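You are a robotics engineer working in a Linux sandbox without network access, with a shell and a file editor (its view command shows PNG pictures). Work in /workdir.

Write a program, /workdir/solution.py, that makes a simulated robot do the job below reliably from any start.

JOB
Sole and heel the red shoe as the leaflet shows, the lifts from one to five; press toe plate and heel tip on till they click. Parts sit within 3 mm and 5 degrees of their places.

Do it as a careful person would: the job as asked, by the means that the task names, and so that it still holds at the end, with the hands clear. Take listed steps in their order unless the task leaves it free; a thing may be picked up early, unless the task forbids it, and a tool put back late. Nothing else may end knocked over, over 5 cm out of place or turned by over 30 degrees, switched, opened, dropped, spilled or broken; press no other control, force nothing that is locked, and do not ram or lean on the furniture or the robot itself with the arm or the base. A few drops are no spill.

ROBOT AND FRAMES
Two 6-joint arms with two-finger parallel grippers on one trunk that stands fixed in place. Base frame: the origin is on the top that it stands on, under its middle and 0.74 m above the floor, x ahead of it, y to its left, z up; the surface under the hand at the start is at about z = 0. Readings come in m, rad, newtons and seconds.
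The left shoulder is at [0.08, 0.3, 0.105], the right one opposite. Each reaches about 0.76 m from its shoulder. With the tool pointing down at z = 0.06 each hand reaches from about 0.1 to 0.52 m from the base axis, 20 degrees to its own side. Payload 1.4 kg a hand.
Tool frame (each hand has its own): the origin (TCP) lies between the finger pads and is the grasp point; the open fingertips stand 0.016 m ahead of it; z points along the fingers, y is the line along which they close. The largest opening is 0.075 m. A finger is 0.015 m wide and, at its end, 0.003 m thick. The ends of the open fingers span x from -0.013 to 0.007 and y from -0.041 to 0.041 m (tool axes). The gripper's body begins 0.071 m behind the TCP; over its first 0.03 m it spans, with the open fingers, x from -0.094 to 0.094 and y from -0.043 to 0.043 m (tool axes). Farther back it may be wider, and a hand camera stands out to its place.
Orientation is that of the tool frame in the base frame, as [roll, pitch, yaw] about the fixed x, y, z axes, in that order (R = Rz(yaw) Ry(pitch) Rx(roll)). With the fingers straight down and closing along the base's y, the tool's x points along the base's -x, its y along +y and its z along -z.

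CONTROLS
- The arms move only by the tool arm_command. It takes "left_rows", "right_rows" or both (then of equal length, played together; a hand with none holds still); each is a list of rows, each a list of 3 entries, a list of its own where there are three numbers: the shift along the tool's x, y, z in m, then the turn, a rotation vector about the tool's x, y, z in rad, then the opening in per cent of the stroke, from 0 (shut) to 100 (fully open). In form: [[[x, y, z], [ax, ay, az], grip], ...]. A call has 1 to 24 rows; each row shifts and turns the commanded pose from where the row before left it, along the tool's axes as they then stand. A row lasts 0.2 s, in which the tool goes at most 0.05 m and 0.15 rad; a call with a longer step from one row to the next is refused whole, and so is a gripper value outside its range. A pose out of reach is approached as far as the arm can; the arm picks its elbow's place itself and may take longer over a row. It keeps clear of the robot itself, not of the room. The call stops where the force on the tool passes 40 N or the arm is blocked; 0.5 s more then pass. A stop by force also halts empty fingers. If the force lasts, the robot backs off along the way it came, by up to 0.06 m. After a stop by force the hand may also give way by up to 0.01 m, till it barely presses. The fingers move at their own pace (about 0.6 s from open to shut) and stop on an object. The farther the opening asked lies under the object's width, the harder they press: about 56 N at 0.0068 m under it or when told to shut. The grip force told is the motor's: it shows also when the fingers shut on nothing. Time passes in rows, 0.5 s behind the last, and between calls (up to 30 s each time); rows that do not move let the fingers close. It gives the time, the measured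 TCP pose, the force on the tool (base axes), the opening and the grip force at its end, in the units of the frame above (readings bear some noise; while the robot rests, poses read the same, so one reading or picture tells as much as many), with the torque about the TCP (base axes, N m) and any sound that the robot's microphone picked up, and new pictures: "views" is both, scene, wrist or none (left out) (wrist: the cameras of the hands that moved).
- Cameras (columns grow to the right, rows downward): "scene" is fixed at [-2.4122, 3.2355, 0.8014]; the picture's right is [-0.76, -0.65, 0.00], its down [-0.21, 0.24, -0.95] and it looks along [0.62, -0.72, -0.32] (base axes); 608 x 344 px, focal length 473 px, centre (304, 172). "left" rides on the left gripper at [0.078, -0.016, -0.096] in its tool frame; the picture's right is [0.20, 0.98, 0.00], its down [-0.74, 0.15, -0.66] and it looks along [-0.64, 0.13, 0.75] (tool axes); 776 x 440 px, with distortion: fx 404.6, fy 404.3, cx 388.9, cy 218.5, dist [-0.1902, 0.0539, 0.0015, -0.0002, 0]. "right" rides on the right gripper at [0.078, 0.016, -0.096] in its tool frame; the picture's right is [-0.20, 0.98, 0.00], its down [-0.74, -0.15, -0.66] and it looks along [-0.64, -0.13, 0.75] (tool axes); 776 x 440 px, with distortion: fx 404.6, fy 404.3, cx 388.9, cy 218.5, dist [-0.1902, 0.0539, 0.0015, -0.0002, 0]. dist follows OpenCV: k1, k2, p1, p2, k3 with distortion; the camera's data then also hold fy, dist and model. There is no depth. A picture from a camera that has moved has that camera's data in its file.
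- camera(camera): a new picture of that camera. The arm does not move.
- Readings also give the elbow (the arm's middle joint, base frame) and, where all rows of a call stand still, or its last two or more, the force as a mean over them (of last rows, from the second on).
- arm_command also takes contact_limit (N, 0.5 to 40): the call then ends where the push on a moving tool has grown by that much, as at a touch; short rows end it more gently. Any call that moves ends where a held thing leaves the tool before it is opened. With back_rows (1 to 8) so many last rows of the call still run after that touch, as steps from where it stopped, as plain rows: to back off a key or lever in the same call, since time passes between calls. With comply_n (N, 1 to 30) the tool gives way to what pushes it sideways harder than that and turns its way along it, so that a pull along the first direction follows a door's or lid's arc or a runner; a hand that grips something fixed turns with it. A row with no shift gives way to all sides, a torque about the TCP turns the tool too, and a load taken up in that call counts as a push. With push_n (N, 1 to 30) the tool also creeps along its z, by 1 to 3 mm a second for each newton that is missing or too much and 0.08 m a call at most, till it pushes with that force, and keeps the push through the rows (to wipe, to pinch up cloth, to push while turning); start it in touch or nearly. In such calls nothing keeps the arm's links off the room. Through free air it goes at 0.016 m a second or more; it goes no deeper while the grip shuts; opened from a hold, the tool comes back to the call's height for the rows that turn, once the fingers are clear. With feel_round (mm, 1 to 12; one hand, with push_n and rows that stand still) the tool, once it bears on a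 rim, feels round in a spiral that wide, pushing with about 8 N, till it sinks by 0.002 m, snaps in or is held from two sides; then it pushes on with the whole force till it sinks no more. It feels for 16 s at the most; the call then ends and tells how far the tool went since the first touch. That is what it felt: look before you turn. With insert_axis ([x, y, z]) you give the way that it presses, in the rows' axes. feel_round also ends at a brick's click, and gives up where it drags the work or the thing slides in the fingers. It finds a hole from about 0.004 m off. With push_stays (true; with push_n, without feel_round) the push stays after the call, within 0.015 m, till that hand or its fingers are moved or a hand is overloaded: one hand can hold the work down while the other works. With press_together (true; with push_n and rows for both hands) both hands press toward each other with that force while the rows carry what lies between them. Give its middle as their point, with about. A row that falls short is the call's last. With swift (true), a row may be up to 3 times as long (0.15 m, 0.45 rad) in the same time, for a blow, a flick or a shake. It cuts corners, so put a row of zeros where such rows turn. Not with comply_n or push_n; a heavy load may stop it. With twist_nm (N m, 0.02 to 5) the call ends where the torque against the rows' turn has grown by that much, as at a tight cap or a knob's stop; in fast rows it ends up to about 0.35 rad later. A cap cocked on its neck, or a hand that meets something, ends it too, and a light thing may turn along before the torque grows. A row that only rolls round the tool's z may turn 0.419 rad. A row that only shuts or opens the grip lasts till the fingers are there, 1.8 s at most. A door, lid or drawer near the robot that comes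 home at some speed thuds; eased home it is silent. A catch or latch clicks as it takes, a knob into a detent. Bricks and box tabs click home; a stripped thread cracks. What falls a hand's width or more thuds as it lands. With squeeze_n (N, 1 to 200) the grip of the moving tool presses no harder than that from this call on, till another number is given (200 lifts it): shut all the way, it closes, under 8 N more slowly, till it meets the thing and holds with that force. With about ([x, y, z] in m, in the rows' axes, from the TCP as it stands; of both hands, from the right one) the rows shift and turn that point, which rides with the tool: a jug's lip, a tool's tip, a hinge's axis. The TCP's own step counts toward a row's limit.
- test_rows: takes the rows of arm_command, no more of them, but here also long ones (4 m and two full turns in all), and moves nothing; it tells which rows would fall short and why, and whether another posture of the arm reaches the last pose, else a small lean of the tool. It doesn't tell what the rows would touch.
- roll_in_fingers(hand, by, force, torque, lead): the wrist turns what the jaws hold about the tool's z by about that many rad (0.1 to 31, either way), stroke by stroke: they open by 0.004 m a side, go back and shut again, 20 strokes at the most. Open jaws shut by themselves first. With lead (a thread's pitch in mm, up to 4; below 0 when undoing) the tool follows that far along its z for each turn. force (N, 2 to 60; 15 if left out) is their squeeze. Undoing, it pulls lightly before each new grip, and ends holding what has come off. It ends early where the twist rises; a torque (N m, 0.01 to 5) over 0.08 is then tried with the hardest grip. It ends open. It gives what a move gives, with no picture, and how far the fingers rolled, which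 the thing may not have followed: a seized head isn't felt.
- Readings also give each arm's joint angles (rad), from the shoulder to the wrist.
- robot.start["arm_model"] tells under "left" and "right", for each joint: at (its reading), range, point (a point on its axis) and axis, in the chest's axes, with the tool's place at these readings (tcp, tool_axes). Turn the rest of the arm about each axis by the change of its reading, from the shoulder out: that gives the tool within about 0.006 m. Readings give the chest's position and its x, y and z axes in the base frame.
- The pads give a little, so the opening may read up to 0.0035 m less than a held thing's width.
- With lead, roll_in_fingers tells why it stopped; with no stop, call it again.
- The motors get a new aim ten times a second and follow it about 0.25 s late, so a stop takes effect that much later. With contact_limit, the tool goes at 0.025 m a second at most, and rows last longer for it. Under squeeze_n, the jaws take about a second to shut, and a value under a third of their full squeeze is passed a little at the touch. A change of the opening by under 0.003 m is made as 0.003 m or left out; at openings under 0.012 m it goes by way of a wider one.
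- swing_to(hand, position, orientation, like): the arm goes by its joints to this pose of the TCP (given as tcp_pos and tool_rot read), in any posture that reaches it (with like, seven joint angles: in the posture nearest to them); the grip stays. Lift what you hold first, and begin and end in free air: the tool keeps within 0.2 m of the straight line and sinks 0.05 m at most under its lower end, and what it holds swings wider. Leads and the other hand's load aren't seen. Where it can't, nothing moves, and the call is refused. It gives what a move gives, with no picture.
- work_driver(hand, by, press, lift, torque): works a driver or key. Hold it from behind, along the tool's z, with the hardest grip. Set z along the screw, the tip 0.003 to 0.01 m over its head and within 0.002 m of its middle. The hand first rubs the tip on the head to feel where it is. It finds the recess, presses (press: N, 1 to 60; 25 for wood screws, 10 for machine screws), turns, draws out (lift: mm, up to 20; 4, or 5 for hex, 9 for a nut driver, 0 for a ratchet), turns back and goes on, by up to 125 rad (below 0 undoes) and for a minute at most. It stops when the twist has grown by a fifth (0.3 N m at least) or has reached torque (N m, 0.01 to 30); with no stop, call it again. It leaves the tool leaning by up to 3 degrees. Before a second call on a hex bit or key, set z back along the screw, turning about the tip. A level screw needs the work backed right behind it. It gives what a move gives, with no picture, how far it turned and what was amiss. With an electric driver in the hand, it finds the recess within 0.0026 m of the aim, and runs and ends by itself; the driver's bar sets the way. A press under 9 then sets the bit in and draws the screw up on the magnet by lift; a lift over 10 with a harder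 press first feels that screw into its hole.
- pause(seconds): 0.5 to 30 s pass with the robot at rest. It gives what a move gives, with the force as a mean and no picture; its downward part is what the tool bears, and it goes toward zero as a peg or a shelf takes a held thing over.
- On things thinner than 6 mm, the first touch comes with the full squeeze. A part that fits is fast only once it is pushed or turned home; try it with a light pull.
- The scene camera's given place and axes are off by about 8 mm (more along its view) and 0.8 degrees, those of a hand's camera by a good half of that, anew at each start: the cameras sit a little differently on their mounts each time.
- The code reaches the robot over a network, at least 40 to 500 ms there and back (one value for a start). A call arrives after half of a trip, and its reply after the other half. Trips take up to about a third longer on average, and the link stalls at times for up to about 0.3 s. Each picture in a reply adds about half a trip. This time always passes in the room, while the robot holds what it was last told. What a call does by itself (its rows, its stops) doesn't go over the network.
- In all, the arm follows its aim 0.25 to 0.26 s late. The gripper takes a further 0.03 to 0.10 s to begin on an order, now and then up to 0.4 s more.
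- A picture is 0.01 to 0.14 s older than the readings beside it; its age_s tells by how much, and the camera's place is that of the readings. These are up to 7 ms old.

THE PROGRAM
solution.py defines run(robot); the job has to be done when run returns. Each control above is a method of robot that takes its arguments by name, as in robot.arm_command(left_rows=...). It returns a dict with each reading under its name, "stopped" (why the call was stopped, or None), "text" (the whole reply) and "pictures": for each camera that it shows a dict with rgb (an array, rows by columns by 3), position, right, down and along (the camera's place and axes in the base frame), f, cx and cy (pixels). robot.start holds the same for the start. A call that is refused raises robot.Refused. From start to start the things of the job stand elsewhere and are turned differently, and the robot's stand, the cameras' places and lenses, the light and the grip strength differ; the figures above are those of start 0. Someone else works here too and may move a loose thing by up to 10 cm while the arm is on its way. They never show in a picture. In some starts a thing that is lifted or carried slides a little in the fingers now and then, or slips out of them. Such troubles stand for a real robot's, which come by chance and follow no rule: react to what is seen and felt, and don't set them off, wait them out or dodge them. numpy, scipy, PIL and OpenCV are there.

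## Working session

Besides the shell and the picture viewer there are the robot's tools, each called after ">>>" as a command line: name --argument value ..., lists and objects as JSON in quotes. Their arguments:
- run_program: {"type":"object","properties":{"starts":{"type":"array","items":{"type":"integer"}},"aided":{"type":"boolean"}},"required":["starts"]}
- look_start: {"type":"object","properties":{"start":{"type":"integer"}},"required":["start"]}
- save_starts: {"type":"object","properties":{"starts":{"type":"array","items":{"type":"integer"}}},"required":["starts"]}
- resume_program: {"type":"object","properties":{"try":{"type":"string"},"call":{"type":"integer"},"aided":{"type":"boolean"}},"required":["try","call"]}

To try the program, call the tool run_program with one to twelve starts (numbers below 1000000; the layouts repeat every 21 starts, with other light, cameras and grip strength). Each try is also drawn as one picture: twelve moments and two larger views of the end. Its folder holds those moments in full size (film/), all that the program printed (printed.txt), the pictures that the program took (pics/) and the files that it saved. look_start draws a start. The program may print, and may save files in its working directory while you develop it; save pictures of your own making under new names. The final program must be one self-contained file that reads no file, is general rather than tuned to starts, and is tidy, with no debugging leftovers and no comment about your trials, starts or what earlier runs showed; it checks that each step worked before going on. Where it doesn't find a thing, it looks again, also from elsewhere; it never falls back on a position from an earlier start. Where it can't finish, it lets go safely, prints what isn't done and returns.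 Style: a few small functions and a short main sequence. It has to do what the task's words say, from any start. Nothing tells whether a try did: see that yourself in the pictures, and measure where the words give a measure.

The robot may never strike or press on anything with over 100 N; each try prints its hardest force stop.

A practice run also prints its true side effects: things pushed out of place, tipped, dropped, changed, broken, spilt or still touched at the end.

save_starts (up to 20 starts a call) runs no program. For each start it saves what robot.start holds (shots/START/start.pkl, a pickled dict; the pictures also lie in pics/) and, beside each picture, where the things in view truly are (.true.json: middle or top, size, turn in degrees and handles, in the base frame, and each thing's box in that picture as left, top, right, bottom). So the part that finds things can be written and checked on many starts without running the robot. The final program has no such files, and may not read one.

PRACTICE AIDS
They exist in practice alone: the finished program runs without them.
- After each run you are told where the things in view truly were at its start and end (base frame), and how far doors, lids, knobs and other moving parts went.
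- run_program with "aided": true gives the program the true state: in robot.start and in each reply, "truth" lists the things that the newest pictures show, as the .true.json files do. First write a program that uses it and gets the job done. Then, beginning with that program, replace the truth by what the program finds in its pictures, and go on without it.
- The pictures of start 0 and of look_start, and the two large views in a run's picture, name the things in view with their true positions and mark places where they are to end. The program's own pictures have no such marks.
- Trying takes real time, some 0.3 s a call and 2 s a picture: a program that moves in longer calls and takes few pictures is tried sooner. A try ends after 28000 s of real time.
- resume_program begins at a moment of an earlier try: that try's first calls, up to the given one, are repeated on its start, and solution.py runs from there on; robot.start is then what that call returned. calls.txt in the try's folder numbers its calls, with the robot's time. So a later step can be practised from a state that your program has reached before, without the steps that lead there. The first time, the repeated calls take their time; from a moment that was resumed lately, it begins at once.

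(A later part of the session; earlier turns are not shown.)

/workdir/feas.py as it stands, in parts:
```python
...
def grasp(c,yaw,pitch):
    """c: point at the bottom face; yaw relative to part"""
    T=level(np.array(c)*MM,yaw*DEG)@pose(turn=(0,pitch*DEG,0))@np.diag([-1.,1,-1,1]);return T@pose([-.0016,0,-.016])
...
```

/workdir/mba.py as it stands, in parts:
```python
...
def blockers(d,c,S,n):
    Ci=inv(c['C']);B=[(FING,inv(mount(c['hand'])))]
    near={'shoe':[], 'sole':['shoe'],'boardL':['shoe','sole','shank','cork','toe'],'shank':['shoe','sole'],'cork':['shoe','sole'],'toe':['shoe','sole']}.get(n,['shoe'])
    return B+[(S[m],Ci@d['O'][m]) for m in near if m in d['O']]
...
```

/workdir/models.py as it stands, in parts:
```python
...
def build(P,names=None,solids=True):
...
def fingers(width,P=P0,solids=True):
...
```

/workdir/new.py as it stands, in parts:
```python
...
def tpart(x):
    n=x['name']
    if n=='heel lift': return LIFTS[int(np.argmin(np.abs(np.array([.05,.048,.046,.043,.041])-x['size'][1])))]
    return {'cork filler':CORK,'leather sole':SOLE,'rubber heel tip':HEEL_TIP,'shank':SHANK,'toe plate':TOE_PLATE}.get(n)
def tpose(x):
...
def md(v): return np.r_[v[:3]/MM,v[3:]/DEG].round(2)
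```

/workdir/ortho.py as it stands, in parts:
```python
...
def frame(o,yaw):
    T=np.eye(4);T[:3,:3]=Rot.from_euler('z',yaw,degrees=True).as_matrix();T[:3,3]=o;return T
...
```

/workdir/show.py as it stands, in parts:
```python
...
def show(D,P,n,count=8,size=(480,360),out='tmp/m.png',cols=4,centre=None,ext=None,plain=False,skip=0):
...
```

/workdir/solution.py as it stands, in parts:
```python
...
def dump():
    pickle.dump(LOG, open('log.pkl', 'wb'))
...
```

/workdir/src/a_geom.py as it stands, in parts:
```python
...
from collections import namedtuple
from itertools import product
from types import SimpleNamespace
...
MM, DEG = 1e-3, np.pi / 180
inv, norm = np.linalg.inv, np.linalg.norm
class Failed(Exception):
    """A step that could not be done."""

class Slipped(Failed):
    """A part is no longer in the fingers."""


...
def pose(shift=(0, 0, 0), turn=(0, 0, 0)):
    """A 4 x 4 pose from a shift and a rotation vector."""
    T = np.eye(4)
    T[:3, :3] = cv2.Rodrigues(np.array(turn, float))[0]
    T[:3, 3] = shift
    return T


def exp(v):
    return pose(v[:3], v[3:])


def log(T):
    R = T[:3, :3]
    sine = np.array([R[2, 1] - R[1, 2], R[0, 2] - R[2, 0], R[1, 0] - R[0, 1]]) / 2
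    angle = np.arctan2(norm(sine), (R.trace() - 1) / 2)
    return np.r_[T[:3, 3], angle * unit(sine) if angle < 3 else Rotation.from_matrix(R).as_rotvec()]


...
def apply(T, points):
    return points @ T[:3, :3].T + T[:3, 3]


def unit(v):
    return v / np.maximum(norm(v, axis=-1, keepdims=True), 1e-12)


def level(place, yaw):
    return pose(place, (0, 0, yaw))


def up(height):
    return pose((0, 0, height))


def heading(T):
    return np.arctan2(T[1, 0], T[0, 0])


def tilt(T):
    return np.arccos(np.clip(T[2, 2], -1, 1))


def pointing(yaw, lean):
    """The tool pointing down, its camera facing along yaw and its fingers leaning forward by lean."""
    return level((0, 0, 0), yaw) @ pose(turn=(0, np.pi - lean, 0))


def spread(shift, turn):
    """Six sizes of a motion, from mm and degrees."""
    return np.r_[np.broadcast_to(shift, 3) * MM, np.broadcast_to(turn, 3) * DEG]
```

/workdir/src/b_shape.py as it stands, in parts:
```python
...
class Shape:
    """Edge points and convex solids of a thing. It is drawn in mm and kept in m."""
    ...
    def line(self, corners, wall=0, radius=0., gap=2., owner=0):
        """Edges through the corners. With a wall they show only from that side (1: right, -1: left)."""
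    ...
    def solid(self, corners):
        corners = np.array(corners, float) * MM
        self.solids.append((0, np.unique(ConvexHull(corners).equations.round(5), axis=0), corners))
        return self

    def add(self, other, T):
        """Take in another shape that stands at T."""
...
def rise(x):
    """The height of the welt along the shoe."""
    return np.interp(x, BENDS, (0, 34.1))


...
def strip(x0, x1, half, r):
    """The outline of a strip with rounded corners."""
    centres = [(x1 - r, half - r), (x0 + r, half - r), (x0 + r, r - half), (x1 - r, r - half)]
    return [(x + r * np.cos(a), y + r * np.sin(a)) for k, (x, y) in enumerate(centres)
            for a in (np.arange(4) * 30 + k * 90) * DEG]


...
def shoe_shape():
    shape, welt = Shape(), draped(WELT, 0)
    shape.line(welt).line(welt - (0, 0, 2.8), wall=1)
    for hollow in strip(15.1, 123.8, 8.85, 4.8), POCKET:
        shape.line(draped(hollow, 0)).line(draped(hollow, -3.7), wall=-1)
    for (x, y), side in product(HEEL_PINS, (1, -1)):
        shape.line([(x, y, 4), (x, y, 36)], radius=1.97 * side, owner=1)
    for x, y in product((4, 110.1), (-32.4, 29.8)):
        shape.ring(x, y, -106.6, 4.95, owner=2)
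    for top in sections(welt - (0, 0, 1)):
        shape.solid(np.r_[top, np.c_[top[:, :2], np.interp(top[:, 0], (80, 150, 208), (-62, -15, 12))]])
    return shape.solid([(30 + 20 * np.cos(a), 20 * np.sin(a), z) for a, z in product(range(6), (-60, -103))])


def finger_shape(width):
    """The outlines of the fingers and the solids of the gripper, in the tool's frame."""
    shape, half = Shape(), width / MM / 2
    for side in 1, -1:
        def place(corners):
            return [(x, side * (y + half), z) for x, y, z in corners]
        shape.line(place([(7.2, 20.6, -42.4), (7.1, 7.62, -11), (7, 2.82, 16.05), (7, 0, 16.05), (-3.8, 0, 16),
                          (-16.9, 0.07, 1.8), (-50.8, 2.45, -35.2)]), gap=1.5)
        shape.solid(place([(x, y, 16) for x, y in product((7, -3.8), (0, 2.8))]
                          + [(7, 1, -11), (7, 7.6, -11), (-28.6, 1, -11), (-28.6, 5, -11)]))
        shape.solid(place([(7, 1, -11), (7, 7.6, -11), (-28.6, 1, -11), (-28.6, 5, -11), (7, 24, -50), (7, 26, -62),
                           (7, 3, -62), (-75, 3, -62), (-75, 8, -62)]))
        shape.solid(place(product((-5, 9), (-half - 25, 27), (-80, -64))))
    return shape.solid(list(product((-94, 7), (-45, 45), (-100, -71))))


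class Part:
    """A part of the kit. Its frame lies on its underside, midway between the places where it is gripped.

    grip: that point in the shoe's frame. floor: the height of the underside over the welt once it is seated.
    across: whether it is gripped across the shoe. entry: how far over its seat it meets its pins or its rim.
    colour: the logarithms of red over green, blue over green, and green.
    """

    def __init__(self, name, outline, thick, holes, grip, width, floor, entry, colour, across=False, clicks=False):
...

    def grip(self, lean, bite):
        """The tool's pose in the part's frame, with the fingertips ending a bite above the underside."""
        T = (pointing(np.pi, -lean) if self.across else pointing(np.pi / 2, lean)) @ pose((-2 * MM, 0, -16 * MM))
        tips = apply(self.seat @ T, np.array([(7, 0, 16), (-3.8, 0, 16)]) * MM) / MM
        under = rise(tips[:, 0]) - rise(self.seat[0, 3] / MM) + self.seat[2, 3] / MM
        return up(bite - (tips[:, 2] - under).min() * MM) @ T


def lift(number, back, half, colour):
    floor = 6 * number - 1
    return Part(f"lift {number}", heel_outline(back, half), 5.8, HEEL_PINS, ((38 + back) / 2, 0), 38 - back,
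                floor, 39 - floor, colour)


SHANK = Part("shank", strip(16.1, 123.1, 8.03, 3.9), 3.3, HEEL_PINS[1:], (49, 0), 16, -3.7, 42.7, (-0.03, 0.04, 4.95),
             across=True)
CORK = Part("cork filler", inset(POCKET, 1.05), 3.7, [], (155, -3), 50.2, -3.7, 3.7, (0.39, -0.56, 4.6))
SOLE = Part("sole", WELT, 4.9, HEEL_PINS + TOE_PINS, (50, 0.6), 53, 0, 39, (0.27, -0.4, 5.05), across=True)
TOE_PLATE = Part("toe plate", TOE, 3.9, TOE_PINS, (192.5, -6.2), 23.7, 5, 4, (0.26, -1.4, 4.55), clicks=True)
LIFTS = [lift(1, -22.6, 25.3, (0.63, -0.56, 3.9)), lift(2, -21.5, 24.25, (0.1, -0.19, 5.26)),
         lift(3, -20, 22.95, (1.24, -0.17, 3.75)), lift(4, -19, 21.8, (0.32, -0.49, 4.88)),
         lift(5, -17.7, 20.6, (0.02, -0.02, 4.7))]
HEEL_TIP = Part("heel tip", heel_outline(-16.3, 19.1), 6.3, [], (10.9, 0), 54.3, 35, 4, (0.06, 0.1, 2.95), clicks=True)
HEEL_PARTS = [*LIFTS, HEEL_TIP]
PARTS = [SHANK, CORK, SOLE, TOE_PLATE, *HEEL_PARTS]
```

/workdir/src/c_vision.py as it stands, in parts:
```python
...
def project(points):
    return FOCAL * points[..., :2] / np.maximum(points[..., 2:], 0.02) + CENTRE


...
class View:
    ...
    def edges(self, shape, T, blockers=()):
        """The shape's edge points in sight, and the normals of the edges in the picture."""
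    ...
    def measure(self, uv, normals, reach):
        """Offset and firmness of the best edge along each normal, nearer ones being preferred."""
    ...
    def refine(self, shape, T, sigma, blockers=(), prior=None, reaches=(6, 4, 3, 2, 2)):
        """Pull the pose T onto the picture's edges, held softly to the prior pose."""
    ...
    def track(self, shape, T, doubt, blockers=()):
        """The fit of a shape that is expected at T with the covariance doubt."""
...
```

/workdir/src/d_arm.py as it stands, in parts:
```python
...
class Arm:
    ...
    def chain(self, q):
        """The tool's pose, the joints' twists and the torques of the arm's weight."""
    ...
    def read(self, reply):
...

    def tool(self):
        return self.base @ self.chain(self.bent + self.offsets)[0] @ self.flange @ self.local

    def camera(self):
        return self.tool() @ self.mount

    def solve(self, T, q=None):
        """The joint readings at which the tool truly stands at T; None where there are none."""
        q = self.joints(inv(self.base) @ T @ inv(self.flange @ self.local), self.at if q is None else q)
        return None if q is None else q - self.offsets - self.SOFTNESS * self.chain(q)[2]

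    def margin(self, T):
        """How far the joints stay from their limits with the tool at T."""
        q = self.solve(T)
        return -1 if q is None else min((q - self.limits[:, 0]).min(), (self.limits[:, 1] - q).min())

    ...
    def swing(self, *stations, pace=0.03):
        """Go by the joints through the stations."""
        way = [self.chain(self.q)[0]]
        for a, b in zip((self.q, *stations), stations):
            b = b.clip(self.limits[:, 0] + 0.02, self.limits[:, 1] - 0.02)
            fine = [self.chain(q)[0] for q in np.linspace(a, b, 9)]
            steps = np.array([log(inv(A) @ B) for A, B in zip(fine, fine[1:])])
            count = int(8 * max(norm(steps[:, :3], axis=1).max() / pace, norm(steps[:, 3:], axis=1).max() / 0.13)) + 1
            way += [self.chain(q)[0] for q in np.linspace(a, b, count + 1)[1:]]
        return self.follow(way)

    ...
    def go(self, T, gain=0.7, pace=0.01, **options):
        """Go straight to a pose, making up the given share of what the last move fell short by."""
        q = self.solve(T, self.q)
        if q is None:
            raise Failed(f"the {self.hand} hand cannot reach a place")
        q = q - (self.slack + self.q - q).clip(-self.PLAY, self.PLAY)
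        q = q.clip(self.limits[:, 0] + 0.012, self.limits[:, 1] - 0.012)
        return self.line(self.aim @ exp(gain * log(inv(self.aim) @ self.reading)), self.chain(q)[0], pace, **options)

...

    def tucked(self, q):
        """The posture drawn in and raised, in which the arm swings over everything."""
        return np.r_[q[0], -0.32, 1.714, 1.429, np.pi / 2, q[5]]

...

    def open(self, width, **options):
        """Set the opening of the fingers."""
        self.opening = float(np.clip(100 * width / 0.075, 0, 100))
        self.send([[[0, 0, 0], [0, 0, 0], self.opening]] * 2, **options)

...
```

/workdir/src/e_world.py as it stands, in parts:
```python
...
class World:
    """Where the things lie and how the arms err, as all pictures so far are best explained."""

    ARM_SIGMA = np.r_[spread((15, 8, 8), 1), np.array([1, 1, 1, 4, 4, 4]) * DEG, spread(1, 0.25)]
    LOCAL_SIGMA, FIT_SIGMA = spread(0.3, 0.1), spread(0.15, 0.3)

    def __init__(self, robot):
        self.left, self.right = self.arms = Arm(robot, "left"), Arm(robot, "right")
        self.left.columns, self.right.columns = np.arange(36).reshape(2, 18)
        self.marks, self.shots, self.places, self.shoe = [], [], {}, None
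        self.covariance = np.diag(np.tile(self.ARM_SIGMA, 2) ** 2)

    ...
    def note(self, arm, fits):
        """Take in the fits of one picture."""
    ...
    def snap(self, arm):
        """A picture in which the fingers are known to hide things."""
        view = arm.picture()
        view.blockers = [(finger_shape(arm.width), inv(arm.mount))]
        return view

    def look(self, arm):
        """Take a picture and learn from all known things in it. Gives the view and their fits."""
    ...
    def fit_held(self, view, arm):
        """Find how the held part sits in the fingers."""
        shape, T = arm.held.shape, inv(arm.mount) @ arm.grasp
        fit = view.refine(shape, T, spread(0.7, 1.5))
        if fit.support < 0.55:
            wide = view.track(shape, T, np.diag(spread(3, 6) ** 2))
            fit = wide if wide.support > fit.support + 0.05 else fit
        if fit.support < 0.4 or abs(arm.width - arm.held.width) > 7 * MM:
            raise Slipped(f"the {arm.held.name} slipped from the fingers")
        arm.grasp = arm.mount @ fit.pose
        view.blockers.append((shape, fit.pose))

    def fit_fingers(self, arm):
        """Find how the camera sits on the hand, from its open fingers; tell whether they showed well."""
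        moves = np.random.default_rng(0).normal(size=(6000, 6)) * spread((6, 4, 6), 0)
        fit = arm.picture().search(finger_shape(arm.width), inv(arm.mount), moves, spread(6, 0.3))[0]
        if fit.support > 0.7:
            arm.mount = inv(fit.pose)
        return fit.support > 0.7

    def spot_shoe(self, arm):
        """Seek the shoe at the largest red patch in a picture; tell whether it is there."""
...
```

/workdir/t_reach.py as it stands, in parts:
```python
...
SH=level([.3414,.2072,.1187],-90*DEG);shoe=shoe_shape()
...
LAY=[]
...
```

View /workdir/tmp/m.png

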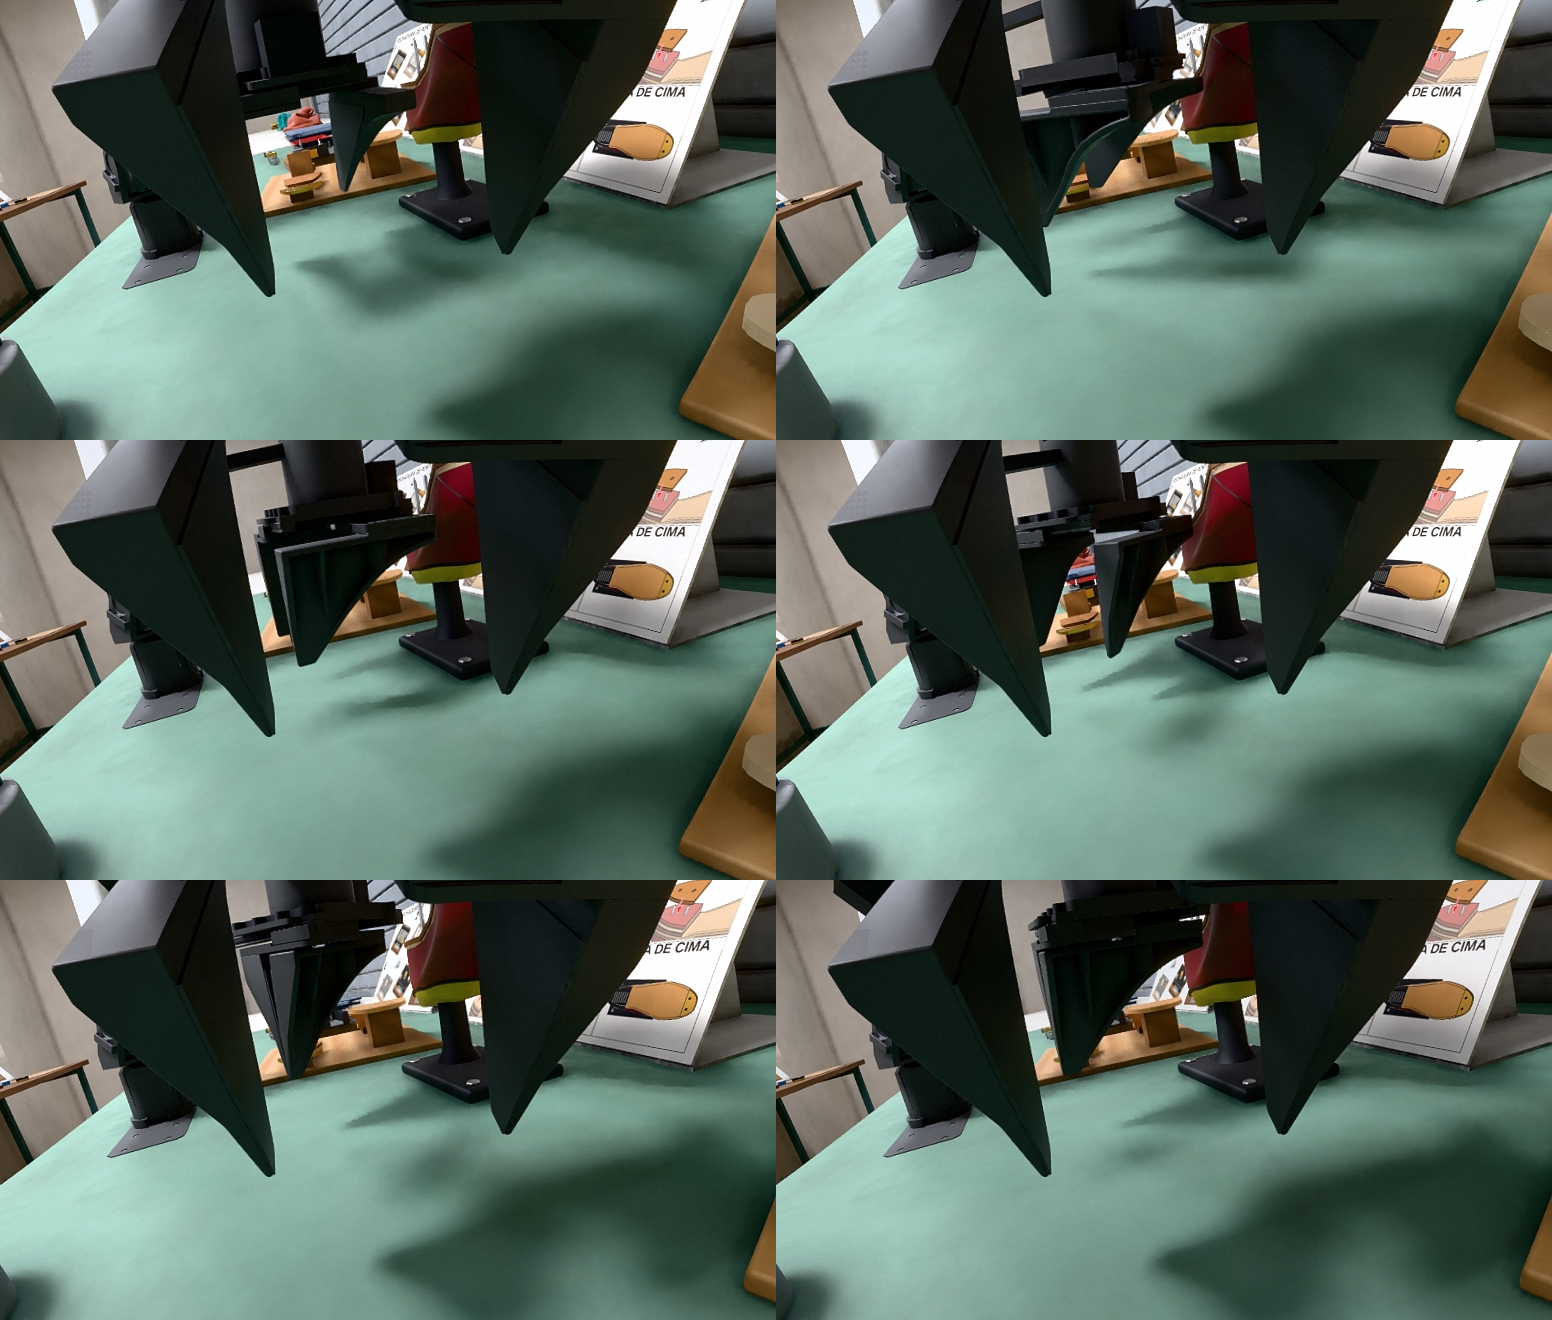

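```bash
cd /workdir && python - <<'EOF'
s=open('src/b_shape.py').read()
a=s.index('    def grip(self');b=s.index('def lift(number')
s=s[:a]+'''    def grip(self, lean, cant=0, bite=0.7 * MM):
        """The tool's pose in the part's frame. The fingertips end a bite above the underside, or lower if canted."""
        T = pointing(np.pi, -lean) if self.across else pointing(np.pi / 2, lean)
        T = pose(turn=(0, cant, 0)) @ T @ pose((-2 * MM, 0, -16 * MM))
        tips = apply(T, np.array([(7, 0, 16), (-3.8, 0, 16)]) * MM)
        slope = rise((tips[:, 0] + self.seat[0, 3]) / MM) - rise(self.seat[0, 3] / MM)
        return up(bite - (tips[:, 2] - slope * MM).min() - abs(np.tan(cant)) * self.width / 2) @ T


'''+s[b:]
s=s.replace('''    return shape.solid(list(product((-94, 7), (-45, 45), (-100, -71))))
''','''    return shape.solid(list(product((-94, 7), (-45, 45), (-100, -71))))


@lru_cache
def hand_points(width):
    """Points all over the outside of the hand with its motor and camera, in the tool's frame."""
    boxes = [((-70, 12), (-43, 43), (-100, -71)), ((-45, 28), (-28, 28), (-190, -100)), ((60, 100), (-38, 38), (-130, -84))]
    bodies = [corners for _, _, corners in finger_shape(width).solids[:-1]] + [MM * np.array([*product(*box)]) for box in boxes]
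    points = np.concatenate([np.linspace(a, b, 9) for corners in bodies for a, b in combinations(corners, 2)])
    return points[np.unique((points / 0.008).round(), axis=0, return_index=True)[1]]
''')
s=s.replace('''        shape.line([(x, y, 4), (x, y, 36)], radius=1.97 * side, owner=1)
''','''        shape.line([(x, y, 4), (x, y, 36)], radius=1.97 * side, owner=1)
''')
open('src/b_shape.py','w').write(s)
s=open('src/a_geom.py').read()
s=s.replace("from itertools import product","from functools import lru_cache\nfrom itertools import combinations, product")
open('src/a_geom.py','w').write(s)
s=open('src/d_arm.py').read()
a=s.index('    def tucked(self');b=s.index('    def open(self')
s=s[:a]+s[b:]
s=s.replace('''    def tool(self):
        return self.base @ self.chain(self.bent + self.offsets)[0] @ self.flange @ self.local
''','''    def tool(self, q=None):
        """The tool's true pose, now or at other joint readings."""
        bent = self.bent if q is None else q + self.SOFTNESS * self.chain(q)[2]
        return self.base @ self.chain(bent + self.offsets)[0] @ self.flange @ self.local
''')
s=s.replace('''        return None if q is None else q - self.offsets - self.SOFTNESS * self.chain(q)[2]
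''','''        return None if q is None else q - self.offsets - self.SOFTNESS * self.chain(q - self.offsets)[2]

    def nearest(self, T, spare=0.015):
        """The joint readings for T, cut back to the joints' limits."""
        q = self.solve(T, self.q)
        if q is None:
            raise Failed(f"the {self.hand} hand cannot reach a place")
        return q.clip(self.limits[:, 0] + spare, self.limits[:, 1] - spare)
''')
s=s.replace('''        q = self.solve(T, self.q)
        if q is None:
            raise Failed(f"the {self.hand} hand cannot reach a place")
        q = q - (self.slack + self.q - q).clip(-self.PLAY, self.PLAY)
        q = q.clip(self.limits[:, 0] + 0.012, self.limits[:, 1] - 0.012)
''','''        q = self.nearest(T)
        q = q - (self.slack + self.q - q).clip(-self.PLAY, self.PLAY)
''')
s=s.replace('''            b = b.clip(self.limits[:, 0] + 0.02, self.limits[:, 1] - 0.02)
''','')
open('src/d_arm.py','w').write(s)
EOF
cat > src/f_route.py <<'EOF'
# ---------------------------------------------------------------- ways through free air

HEEL_PIN_ROOM = Shape().solid(list(product((-3, 27), (-3, 3), (0, 39))))


def clearance(world, arm, T, width=None):
    """About how far the hand at T, with what it holds, stays from the shoe."""
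    if not world.shoe:
        return 1
    points = hand_points(round(arm.width if width is None else width, 3))
    if arm.held:
        points = np.r_[points, apply(arm.grasp, arm.held.shape.points[::3])]
    points = apply(inv(world.shoe.pose) @ T, points)
    return min(world.shoe.shape.distance(points), HEEL_PIN_ROOM.distance(points))


def tucked(q):
    """The posture drawn in and raised, in which the arm swings over everything."""
    return np.r_[q[0], -0.32, 1.714, 1.429, np.pi / 2, q[5]]


def room(world, arm, stations):
    """The least clearance on the way through the stations."""
    return min(clearance(world, arm, arm.tool(q)) for a, b in zip(stations, stations[1:]) for q in np.linspace(a, b, 9)[1:])


def way_out(world, arm, q):
    """Stations from q to the tucked posture that keep clear of the shoe."""
    T, ways = arm.tool(q), [[q, tucked(q)]]
    wanted = min(0.02, clearance(world, arm, T))
    for shift in [(0, 0, 0.03), (-0.04, 0, 0.02), (0, 0.04, 0.03), (0, 0.07, 0.06), (-0.07, 0, 0.02), (0, -0.05, 0.04)]:
        if room(world, arm, ways[-1]) >= wanted:
            return ways[-1]
        if arm.margin(pose(shift) @ T) > -0.3:
            aside = arm.nearest(pose(shift) @ T, 0.04)
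            ways.append([q, aside, tucked(aside)])
    return max(ways, key=lambda way: room(world, arm, way))


def travel(world, arm, T=None):
    """Go to a pose through free air, or with none to the resting posture."""
    q = tucked(arm.at) if T is None else arm.nearest(T, 0.04)
    for _ in range(3):
        near = norm(log(inv(arm.tool()) @ arm.tool(q)) / spread(120, 50)) < 1
        if near and room(world, arm, [arm.q, q]) > 0.015:
            stations = [q]
        else:
            stations = way_out(world, arm, arm.q)[1:] + way_out(world, arm, q)[::-1]
        if arm.swing(*stations):
            return
    raise Failed(f"the {arm.hand} arm is blocked")


def gaze(world, arm, target, yaw, distance):
    """Bring a place into the camera's view, clear of the fingers; tell whether that can be done."""
    sight = apply(arm.mount, distance * unit(np.array([0, -0.17, 1])))
    for lean in np.arange(0, 36, 4) * DEG:
        T = pose(target) @ pointing(yaw, lean) @ pose(-sight)
        if arm.margin(T) > 0.08 and clearance(world, arm, T) > 0.025 and T[2, 3] > 0.085:
            travel(world, arm, T)
            return True
    return False
EOF
cat > src/g_job.py <<'EOF'
# ---------------------------------------------------------------- getting ready

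def find_shoe(world):
    arm = world.left
    for pan in (0.4, 0.7, 0.1, 1.0, 0.55, -0.2):
        arm.swing(tucked(np.r_[pan, arm.at[1:5], pan]))
        if world.spot_shoe(arm):
            return
    raise Failed("the red shoe is not to be seen")


def calibrate(world):
    """Fit the cameras to the fingers, find the shoe and look at it from all sides that the work needs."""
    for arm in world.arms:
        for _ in range(3):
            travel(world, arm)
            if world.fit_fingers(arm):
                break
            arm.shift((0, 0, -0.03))
        else:
            raise Failed(f"the {arm.hand} camera does not show the fingers")
    find_shoe(world)
    left, right = world.arms
    for along, yaw, distance in [(0.05, 90, 0.21), (0.13, 60, 0.2), (0.06, 20, 0.22), (0.07, 130, 0.2)]:
        if gaze(world, left, apply(world.shoe.pose, np.array([along, 0, 0.01])), heading(world.shoe.pose) + yaw * DEG, distance):
            world.look(left)
    for part, lean in (TOE_PLATE, 28), (LIFTS[0], 15), (SOLE, 18):
        travel(world, left, up(0.05) @ world.shoe.pose @ part.seat @ part.grip(lean * DEG))
        world.look(left)
    travel(world, left)
    for along, yaw, distance in [(0.14, 140, 0.23), (0.12, 110, 0.22), (0.15, 170, 0.21)]:
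        if gaze(world, right, apply(world.shoe.pose, np.array([along, 0, 0.02])), heading(world.shoe.pose) + yaw * DEG, distance):
            world.look(right)
    travel(world, right)


# ---------------------------------------------------------------- finding and taking parts

def use(world, arm):
    """Rest the other arm, out of this one's way."""
    other = world.arms[arm is world.left]
    if np.abs(other.q - tucked(other.at)).max() > 0.1:
        travel(world, other)


def seek(world, part, last=None):
    """Look around for a part, first where it was last, noting other parts on the way."""
    arms = world.arms[::-1] if part in HEEL_PARTS else world.arms
    views = [(arm, arm.points[0] * (1, 1, 0) + reach * np.array([np.cos(pan), np.sin(pan), 0]))
             for arm, inward in zip(arms, (1, -1) if part in HEEL_PARTS else (-1, 1))
             for reach, pan in np.array(SURVEY) * (1, inward * DEG)]
    for arm, target in views:
        use(world, arm)
        outward = target - arm.points[0]
        if gaze(world, arm, target, np.arctan2(outward[1], outward[0]), 0.24):
            view, _ = world.look(arm)
            for other in [part, *world.loose]:
                if other not in world.places and (other is part or (other in HEEL_PARTS) == (arm is world.right)):
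                    world.spot(view, arm, other)
            if part in world.places:
                return
    raise Failed(f"the {part.name} is not to be seen")


SURVEY = [(0.3, -25), (0.3, 25), (0.4, 0), (0.4, 35), (0.26, 0), (0.4, -30), (0.26, 55), (0.26, -50), (0.38, 65)]


def opening(part):
    return min(part.width + 12 * MM, 0.075)


def ease(world, arm, part, T, heights):
    """How freely the hand stands at these heights over T; from 1 on there is ample room."""
    poses = [up(height) @ T for height in heights]
    return min(1, *[arm.margin(U) / 0.2 for U in poses], *[clearance(world, arm, U, opening(part)) / 0.015 for U in poses])


def choose_grip(world, part):
    """The arm and grip to take a part with, and whether it can then be set without a new grip."""
    rest, seat, left = world.places[part].pose, world.shoe.pose @ part.seat, world.left
    grips = [part.grip(lean * DEG) for lean in (12, 15, 18, 21, 24, 28, 32, 9)]
    eases = [min(ease(world, left, part, rest @ grip, (0, 0.015)), left.margin(up(part.entry + 3 * MM) @ seat @ grip) / 0.2)
             for grip in grips]
    if max(eases) > 0.35:
        return left, grips[np.argmax(eases)], True
    for cant in 0, 8, -8, 15, -15:
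        options = [(arm, part.grip(lean * DEG, cant * DEG)) for arm in world.arms for lean in (15, 20, 25, 10, 30, 5, 0, -6)]
        eases = [ease(world, arm, part, rest @ grip, (0, 0.02, 0.045)) for arm, grip in options]
        if max(eases) > 0.45:
            return *options[np.argmax(eases)], False
    raise Failed(f"the {part.name} lies out of reach")


def pick(world, arm, part, grip):
    """Take a part from where it lies, looking on the way down."""
    mark = world.places[part]
    use(world, arm)
    wide = clearance(world, arm, up(0.015) @ mark.pose @ grip, 0.075) > 0.012
    arm.open(0.075 if wide else opening(part))
    travel(world, arm, up(0.045) @ mark.pose @ grip)
    for height in 0.015, 0.006, 0:
        if mark not in world.look(arm)[1]:
            raise Lost(f"the {part.name} is not where it was")
        if height == 0.006:
            arm.open(opening(part))
        arm.go(up(height) @ mark.pose @ grip, gain=1 if height > 0.01 else 0.7)
    for _ in range(3):
        world.look(arm)
        if np.abs(log(inv(arm.tool()) @ mark.pose @ grip) / spread((1.2, 1.2, 0.6), 1.5)).max() < 1:
            break
        arm.go(mark.pose @ grip)
    arm.open(0)
    arm.held, arm.grasp = part, inv(arm.tool()) @ world.places.pop(part).pose
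    arm.grasp[1, 3] = 0
    arm.go(up(0.02) @ arm.tool(), gain=0)
    world.look(arm)


def let_go(world, arm):
    """Open the fingers a little, draw them up and open them fully."""
    arm.open(min(arm.width + 8 * MM, 0.075))
    arm.held = None
    arm.go(up(0.02) @ arm.tool(), gain=0)


def set_down(world, arm):
    """Lay the held part on the table between the arms, where the left hand takes it best."""
    part = arm.held
    spot = level((world.shoe.pose @ pose((0.095, -0.13, 0)))[:3, 3] * (1, 1, 0) + (0, 0, part.foot), heading(world.shoe.pose) + 15 * DEG)
    travel(world, arm, up(0.04) @ spot @ inv(arm.grasp))
    world.look(arm)
    arm.go(up(0.008) @ spot @ inv(arm.grasp), gain=1)
    arm.shift((0, 0, -0.016), pace=0.002, contact_limit=5)
    T = arm.tool() @ arm.grasp
    let_go(world, arm)
    world.place(part, level(T[:3, 3], heading(T)))
    world.look(arm)


# ---------------------------------------------------------------- setting parts

def miss(world, part, T):
    """How far the farthest point of a part at T lies beside its seat, and the least and most that it lies over it."""
    off = apply(inv(world.shoe.pose @ part.seat) @ T, part.face) - part.face
    return norm(off[:, :2], axis=1).max(), off[:, 2].min(), off[:, 2].max()


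def insert(world, part):
    """Bring the held part over its seat and lower it on to it."""
    arm = world.left

    def over(height):
        return up(height) @ world.shoe.pose @ part.seat @ inv(arm.grasp)

    def state():
        world.look(arm)
        return miss(world, part, arm.tool() @ arm.grasp)

    travel(world, arm, over(part.entry + 0.018))
    world.look(arm)
    arm.go(over(part.entry + 0.008), gain=1)
    for attempt in range(4):
        world.look(arm)
        for _ in range(6):
            arm.go(over(part.entry + 0.002))
            if state()[0] < 0.8 * MM:
                break
        depth = max(part.entry - 0.005, 0)
        arm.go(over(depth), gain=0.3, pace=0.002)
        if state()[1] < depth + 2.5 * MM or not depth:
            break
        arm.go(over(part.entry + 0.005), gain=0)
    else:
        raise Failed(f"the {part.name} does not go on its pins")
    if depth:
        arm.go(over(0.008), gain=0, pace=0.004)
        state()
        arm.go(over(0), gain=0.3, pace=0.002)
        state()
    if part.clicks:
        arm.heard = ""
        for _ in range(5):
            arm.shift((0, 0, -0.002))
            state()
            if "click" in arm.heard or arm.force[2] > 28:
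                break
        arm.go(arm.tool(), gain=1)
    let_go(world, arm)


def inspect(world, part):
    """The pose of a part on the shoe."""
    arm = world.left
    arm.open(0.075)
    view = world.snap(arm)
    fit = view.track(part.shape, inv(arm.camera()) @ world.shoe.pose @ part.seat, np.diag(spread(2, 2) ** 2))
    view.blockers.append((part.shape, fit.pose))
    if shoe := world.sight(view, arm, world.shoe):
        world.note(arm, {world.shoe: shoe})
    return arm.camera() @ fit.pose, fit


def fit_part(world, part):
    for _ in range(6):
        try:
            if part not in world.places:
                seek(world, part)
            arm, grip, direct = choose_grip(world, part)
            pick(world, arm, part, grip)
            if not direct:
                set_down(world, arm)
                continue
            insert(world, part)
        except Lost as trouble:
            print(trouble)
            world.places.pop(part, None)
            continue
        inspect(world, part)
        world.shoe.shape.add(part.shape, part.seat)
        world.loose.remove(part)
        return
    raise Failed(f"the {part.name} could not be set")


def run(robot):
    world = World(robot)
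    try:
        calibrate(world)
        for part in PARTS:
            fit_part(world, part)
    except (Failed, robot.Refused) as trouble:
        print(f"Stopped: {trouble}. Not done: {', '.join(part.name for part in world.loose)}.")
    for arm in world.arms:
        travel(world, arm)
EOF
python - <<'EOF'
s=open('/workdir/src/a_geom.py').read()
s=s.replace('''class Slipped(Failed):
    """A part is no longer in the fingers."""''','''class Lost(Failed):
    """A part is not where it should be."""''')
open('/workdir/src/a_geom.py','w').write(s)
s=open('/workdir/src/e_world.py').read()
s=s.replace('''            raise Slipped(f"the {arm.held.name} slipped from the fingers")''','''            arm.held = None
            raise Lost("a part slipped from the fingers")''')
s=s.replace("self.marks, self.shots, self.places, self.shoe = [], [], {}, None","self.marks, self.shots, self.places, self.shoe, self.loose = [], [], {}, None, list(PARTS)")
open('/workdir/src/e_world.py','w').write(s)
EOF
cat > src/z_dev.py <<'EOF'
# ================================================================ development only
import pickle as _pickle, time as _time, traceback as _tb
np.set_printoptions(precision=2, suppress=True, linewidth=220)
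_SH = level([.3414, .2072, .1187], -90 * DEG)
_D = SimpleNamespace(n=0, log=[], truth={}, t0=_time.process_time(), save=True, rt=0)
def _md(v): return np.r_[v[:3] / MM, v[3:] / DEG].round(1)
def _tpart(x):
    n = x['name']
    if n == 'heel lift': return LIFTS[int(np.argmin(np.abs(np.array([.05, .048, .046, .043, .041]) - x['size'][1])))]
    return {'cork filler': CORK, 'leather sole': SOLE, 'rubber heel tip': HEEL_TIP, 'shank': SHANK, 'toe plate': TOE_PLATE}.get(n)
def _say(*a): print(f"[{_D.n} {_D.rt:.0f}s]", *a)
class _Robot:
    def __init__(s, r): s.r = r; s.start = r.start; s.Refused = r.Refused; _D.log.append(('start', {}, r.start))
    def __getattr__(s, name):
        def call(**kw):
            rep = getattr(s.r, name)(**kw); _D.n += 1; _D.rt = rep.get('time', _D.rt)
            keep = {k: v for k, v in rep.items() if k != 'pictures'}
            keep['pictures'] = {c: {k: v for k, v in p.items() if k != 'rgb'} for c, p in rep.get('pictures', {}).items()}
            _D.log.append((name, kw, keep))
            if rep.get('truth'): _D.truth = {_tpart(x): x for x in rep['truth'] if _tpart(x)}
            odd = [l for l in rep['text'].split('\n') if not l.startswith(('time', 'left_', 'right_', 'chest', 'left joints', 'right joints', 'truth'))]
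            if name != 'camera' and (odd or rep['stopped']): _say('   !!', rep['stopped'], odd)
            return rep
        return call
def _overlay(view, items, name):
    if not _D.save: return
    im = view.rgb.astype(np.uint8)[:, :, ::-1].copy()
    for shape, T, B in items:
        keep = view.blockers; view.blockers = [b for b in keep if b[0] is not shape]
        p, n = view.edges(shape, T, B); view.blockers = keep
        if not len(p): continue
        uv = project(apply(T, p)); d, f = view.measure(uv, n, 2)
        for u, dd, ff in zip(uv, d, f):
            cv2.circle(im, tuple(np.rint(u * 16).astype(int)), 10, (0, 255, 0) if ff * np.exp(-(dd / 1.2) ** 2) > .3 else (255, 0, 255), -1, cv2.LINE_AA, 4)
    cv2.imwrite(f'o{_D.n:03d}.jpg', im, [cv2.IMWRITE_JPEG_QUALITY, 88])
def _name(world, m): return 'shoe' if m is world.shoe else next((p.name.replace(' ', '')[:5] for p, k in world.places.items() if k is m), '?')
_look, _held, _note = World.look, World.fit_held, World.note
def _look2(world, arm):
    view, fits = _look(world, arm); eye = inv(arm.camera())
    items = [(m.shape, f.pose, []) for m, f in fits.items()] + ([(arm.held.shape, inv(arm.mount) @ arm.grasp, [])] if arm.held else [])
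    _overlay(view, items, '')
    s = ' '.join(f"{_name(world, m)}:{f.support:.2f}/{f.share:.1f}" for m, f in fits.items())
    extra = ''
    if arm.held:
        p = arm.held; e = log(inv(world.shoe.pose @ p.seat) @ arm.tool() @ arm.grasp)
        if norm(e[:3]) < .07:
            extra = f" seat {_md(e)}"
            if p in _D.truth: extra += f" T{_terr(p)}"
    _say('  look', arm.hand[0], s, 'loc', _md(log(arm.local))[:3], 'F', arm.force, extra)
    return view, fits
def _terr(p):
    x = _D.truth[p]; P = apply(_SH @ p.seat, p.shape.points); m = (P.min(0) + P.max(0)) / 2; d = _SH[:3, :3].T @ (np.array(x['centre']) - m)
    return f"{(d / MM).round(1)} yaw {x['yaw'] + 90:.0f} tilt {x.get('tilt')}"
def _held2(world, view, arm):
    g = arm.grasp; p = arm.held
    try: _held(world, view, arm)
    except Lost:
        _overlay(view, [(p.shape, inv(arm.mount) @ g, [])], ''); _say('  held LOST width', arm.width); raise
    view.blockers.pop(); f = view.refine(p.shape, inv(arm.mount) @ arm.grasp, spread(.01, .01), reaches=(2,)); view.blockers.append((p.shape, f.pose))
    d = _md(log(inv(g) @ arm.grasp))
    if np.abs(d).max() > .25 or f.support < .6: _say(f'  held {f.support:.2f}/{f.share:.1f} moved', d, 'w', arm.width)
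World.look, World.fit_held = _look2, _held2
def _trace(name, show=None):
    f = globals()[name]
    def g(world, *a, **k):
        _say(name, *[getattr(x, 'name', getattr(x, 'hand', '')) for x in a])
        r = f(world, *a, **k)
        if show: show(world, a, r)
        return r
    globals()[name] = g
def _ins(world, a, r):
    p = a[0]; T, fit = r
    _say('  inspected', p.name, f'{fit.support:.2f}/{fit.share:.1f}', _md(log(inv(world.shoe.pose @ p.seat) @ T)), _terr(p) if p in _D.truth else '')
for _n in 'calibrate seek pick set_down insert let_go press nudge'.split():
    if _n in globals(): _trace(_n)
_trace('inspect', _ins)
_trace('choose_grip', lambda w, a, r: _say('  grip', r[0].hand, 'tilt', round(180 - tilt(r[1]) / DEG), r[2], 'at', _md(log(w.places[a[0]].pose))))
_run = run
def run(robot):
    try: _run(_Robot(robot))
    except Exception: _tb.print_exc(); print(_tb.format_exc())
    finally:
        print('cpu', round(_time.process_time() - _D.t0))
        if _D.save: _pickle.dump(_D.log, open('log.pkl', 'wb'))
EOF
cat > build.sh <<'EOF'
#!/bin/bash
# ./build.sh [dev]
cd /workdir
python - "$@" <<'PY'
import glob,sys
fs=sorted(glob.glob('src/[a-y]_*.py'))+(['src/z_dev.py'] if 'dev' in sys.argv else [])
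s='\n\n\n'.join(open(f).read().strip('\n') for f in fs)+'\n'
for a in sys.argv[1:]:
    if a.endswith('.py'): s+=open(a).read()
open('solution.py','w').write(s);compile(s,'solution.py','exec');print(len(s.split('\n')),'lines')
PY
EOF
chmod +x build.sh; ./build.sh dev
cat > t_plan.py <<'EOF'
from t_reach import *
from types import SimpleNamespace as NS
w.shoe=NS(shape=shoe,pose=SH)
for i,La in enumerate(LAY):
    o=[];t0=time.time()
    for p in PARTS:
        w.places={p:NS(pose=La[p])}
        try: a,G,d=choose_grip(w,p)
        except Failed as e: o.append(str(e));continue
        T=up(.045)@La[p]@G;a.q=a.at;a.width=.075 if clearance(w,a,up(.015)@La[p]@G,.075)>.012 else opening(p)
        way=way_out(w,a,a.nearest(T,.04))
        o.append(f"{a.hand[0]}{180-tilt(G)/DEG:.0f}{'' if d else '*'}/{ease(w,a,p,La[p]@G,(0,.015)):.1f}/{len(way)}:{min(99,room(w,a,way)/MM):.0f}")
    print(i,*o,round(time.time()-t0,1))
EOF
OMP_NUM_THREADS=1 python t_plan.py
```

```text
1184 linesTraceback (most recent call last):
  File "/workdir/t_plan.py", line 11, in <module>
    way=way_out(w,a,a.nearest(T,.04))
                    ~~~~~~~~~^^^^^^^
  File "/workdir/src/d_arm.py", line 81, in nearest
    raise Failed(f"the {self.hand} hand cannot reach a place")
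new.Failed: the left hand cannot reach a place
```

```bash
cd /workdir && cat > t1.py <<'EOF'
from t_reach import *
from types import SimpleNamespace as NS
w.shoe=NS(shape=shoe,pose=SH)
for i,La in enumerate(LAY[:2]):
    for p in PARTS:
        w.places={p:NS(pose=La[p])};a,G,d=choose_grip(w,p);print(i,p.name,a.hand,d,180-tilt(G)/DEG,md(log(La[p])),[a.solve(up(h)@La[p]@G) for h in (0,.045)])
EOF
python t1.py
```

```text
0 shank left True 32.0 [220.82 458.39  23.36   0.     0.   -74.  ] [array([-1.167,  0.414,  1.907,  1.276,  1.225,  0.604]), array([-1.167,  0.342,  1.813,  1.441,  1.225,  0.604])]
0 cork filler left True 21.0 [256.1  335.35  20.     0.     0.   -74.  ] [array([-0.167, -0.442,  2.512,  0.701,  1.611,  0.105]), array([-0.167, -0.476,  2.348,  0.898,  1.611,  0.105])]
0 sole left True 32.0 [337.6  459.63  23.83   0.     0.   -74.  ] [array([-0.879,  0.593,  1.607,  1.279,  1.111,  0.892]), array([-0.879,  0.538,  1.507,  1.435,  1.111,  0.892])]
0 toe plate left True 24.0 [271.67 277.4   20.     0.     0.   -74.  ] [array([ 0.171, -0.415,  2.503,  0.664,  1.748,  0.416]), array([ 0.171, -0.453,  2.342,  0.863,  1.748,  0.416])]
0 lift 1 right False 15.0 [ 422.48 -196.19   20.      0.      0.    -99.  ] [array([0.282, 0.362, 1.72 , 0.812, 1.68 , 0.426]), array([0.282, 0.328, 1.583, 0.982, 1.68 , 0.426])]
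0 lift 2 left True 15.0 [352.83 -92.57  20.     0.     0.   -99.  ] [array([0.933, 0.861, 0.91 , 1.17 , 1.751, 0.759]), array([0.933, 0.907, 0.646, 1.388, 1.751, 0.759])]
0 lift 3 right False 20.0 [ 520.62 -119.9    20.      0.      0.    -99.  ] [array([0.393, 0.766, 1.088, 0.973, 1.75 , 0.523]), array([0.393, 0.776, 0.893, 1.159, 1.75 , 0.523])]
0 lift 4 left True 32.0 [ 338.24 -184.67   20.      0.      0.    -99.  ] [array([1.135, 1.056, 0.586, 1.147, 2.026, 0.899]), None]
0 lift 5 left True 28.0 [ 436.49 -107.74   20.      0.      0.    -99.  ] [array([0.878, 0.991, 0.703, 1.052, 1.886, 0.66 ]), None]
0 heel tip right False 15.0 [ 505.93 -212.64   20.      0.      0.    -99.  ] [array([0.196, 0.661, 1.261, 0.962, 1.659, 0.342]), array([0.196, 0.654, 1.094, 1.136, 1.659, 0.342])]
1 shank left True 32.0 [277.82 450.74  23.36   0.     0.   -76.  ] [array([-0.991,  0.478,  1.802,  1.265,  1.165,  0.742]), array([-0.991,  0.412,  1.707,  1.426,  1.165,  0.742])]
1 cork filler left True 21.0 [308.79 326.54  20.     0.     0.   -76.  ] [array([-0.094, -0.214,  2.363,  0.622,  1.624,  0.141]), array([-0.094, -0.261,  2.213,  0.818,  1.624,  0.141])]
1 sole left True 28.0 [394.58 447.9   23.83   0.     0.   -76.  ] [array([-0.727,  0.665,  1.442,  1.273,  1.135,  1.035]), array([-0.727,  0.623,  1.328,  1.429,  1.135,  1.035])]
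1 toe plate left False 30.952130679569706 [322.34 268.08  20.     0.     0.   -76.  ] [array([ 0.095, -0.333,  2.506,  0.419,  1.622,  0.363]), array([ 0.095, -0.387,  2.354,  0.625,  1.622,  0.363])]
1 lift 1 right False 15.0 [ 385.71 -195.39   20.      0.      0.   -113.  ] [array([0.316, 0.247, 1.872, 0.815, 1.74 , 0.701]), array([0.316, 0.208, 1.736, 0.989, 1.74 , 0.701])]
1 lift 2 left True 11.999999999999972 [ 343.2   -77.99   20.      0.      0.   -113.  ] [array([0.92 , 0.811, 1.002, 1.136, 1.672, 0.509]), array([0.92 , 0.835, 0.779, 1.334, 1.672, 0.509])]
1 lift 3 right False 15.0 [ 499.39 -145.11   20.      0.      0.   -113.  ] [array([0.343, 0.733, 1.136, 1.066, 1.745, 0.727]), array([0.343, 0.738, 0.949, 1.249, 1.745, 0.727])]
1 lift 4 left True 21.0 [ 306.76 -163.83   20.      0.      0.   -113.  ] [array([1.109, 0.951, 0.754, 1.138, 1.805, 0.674]), None]
1 lift 5 left True 24.0 [ 420.7  -112.95   20.      0.      0.   -113.  ] [array([0.879, 0.988, 0.699, 1.063, 1.758, 0.442]), None]
1 heel tip right False 15.0 [ 462.7  -231.54   20.      0.      0.   -113.  ] [array([0.172, 0.483, 1.542, 0.885, 1.71 , 0.558]), array([0.172, 0.458, 1.399, 1.053, 1.71 , 0.558])]
```

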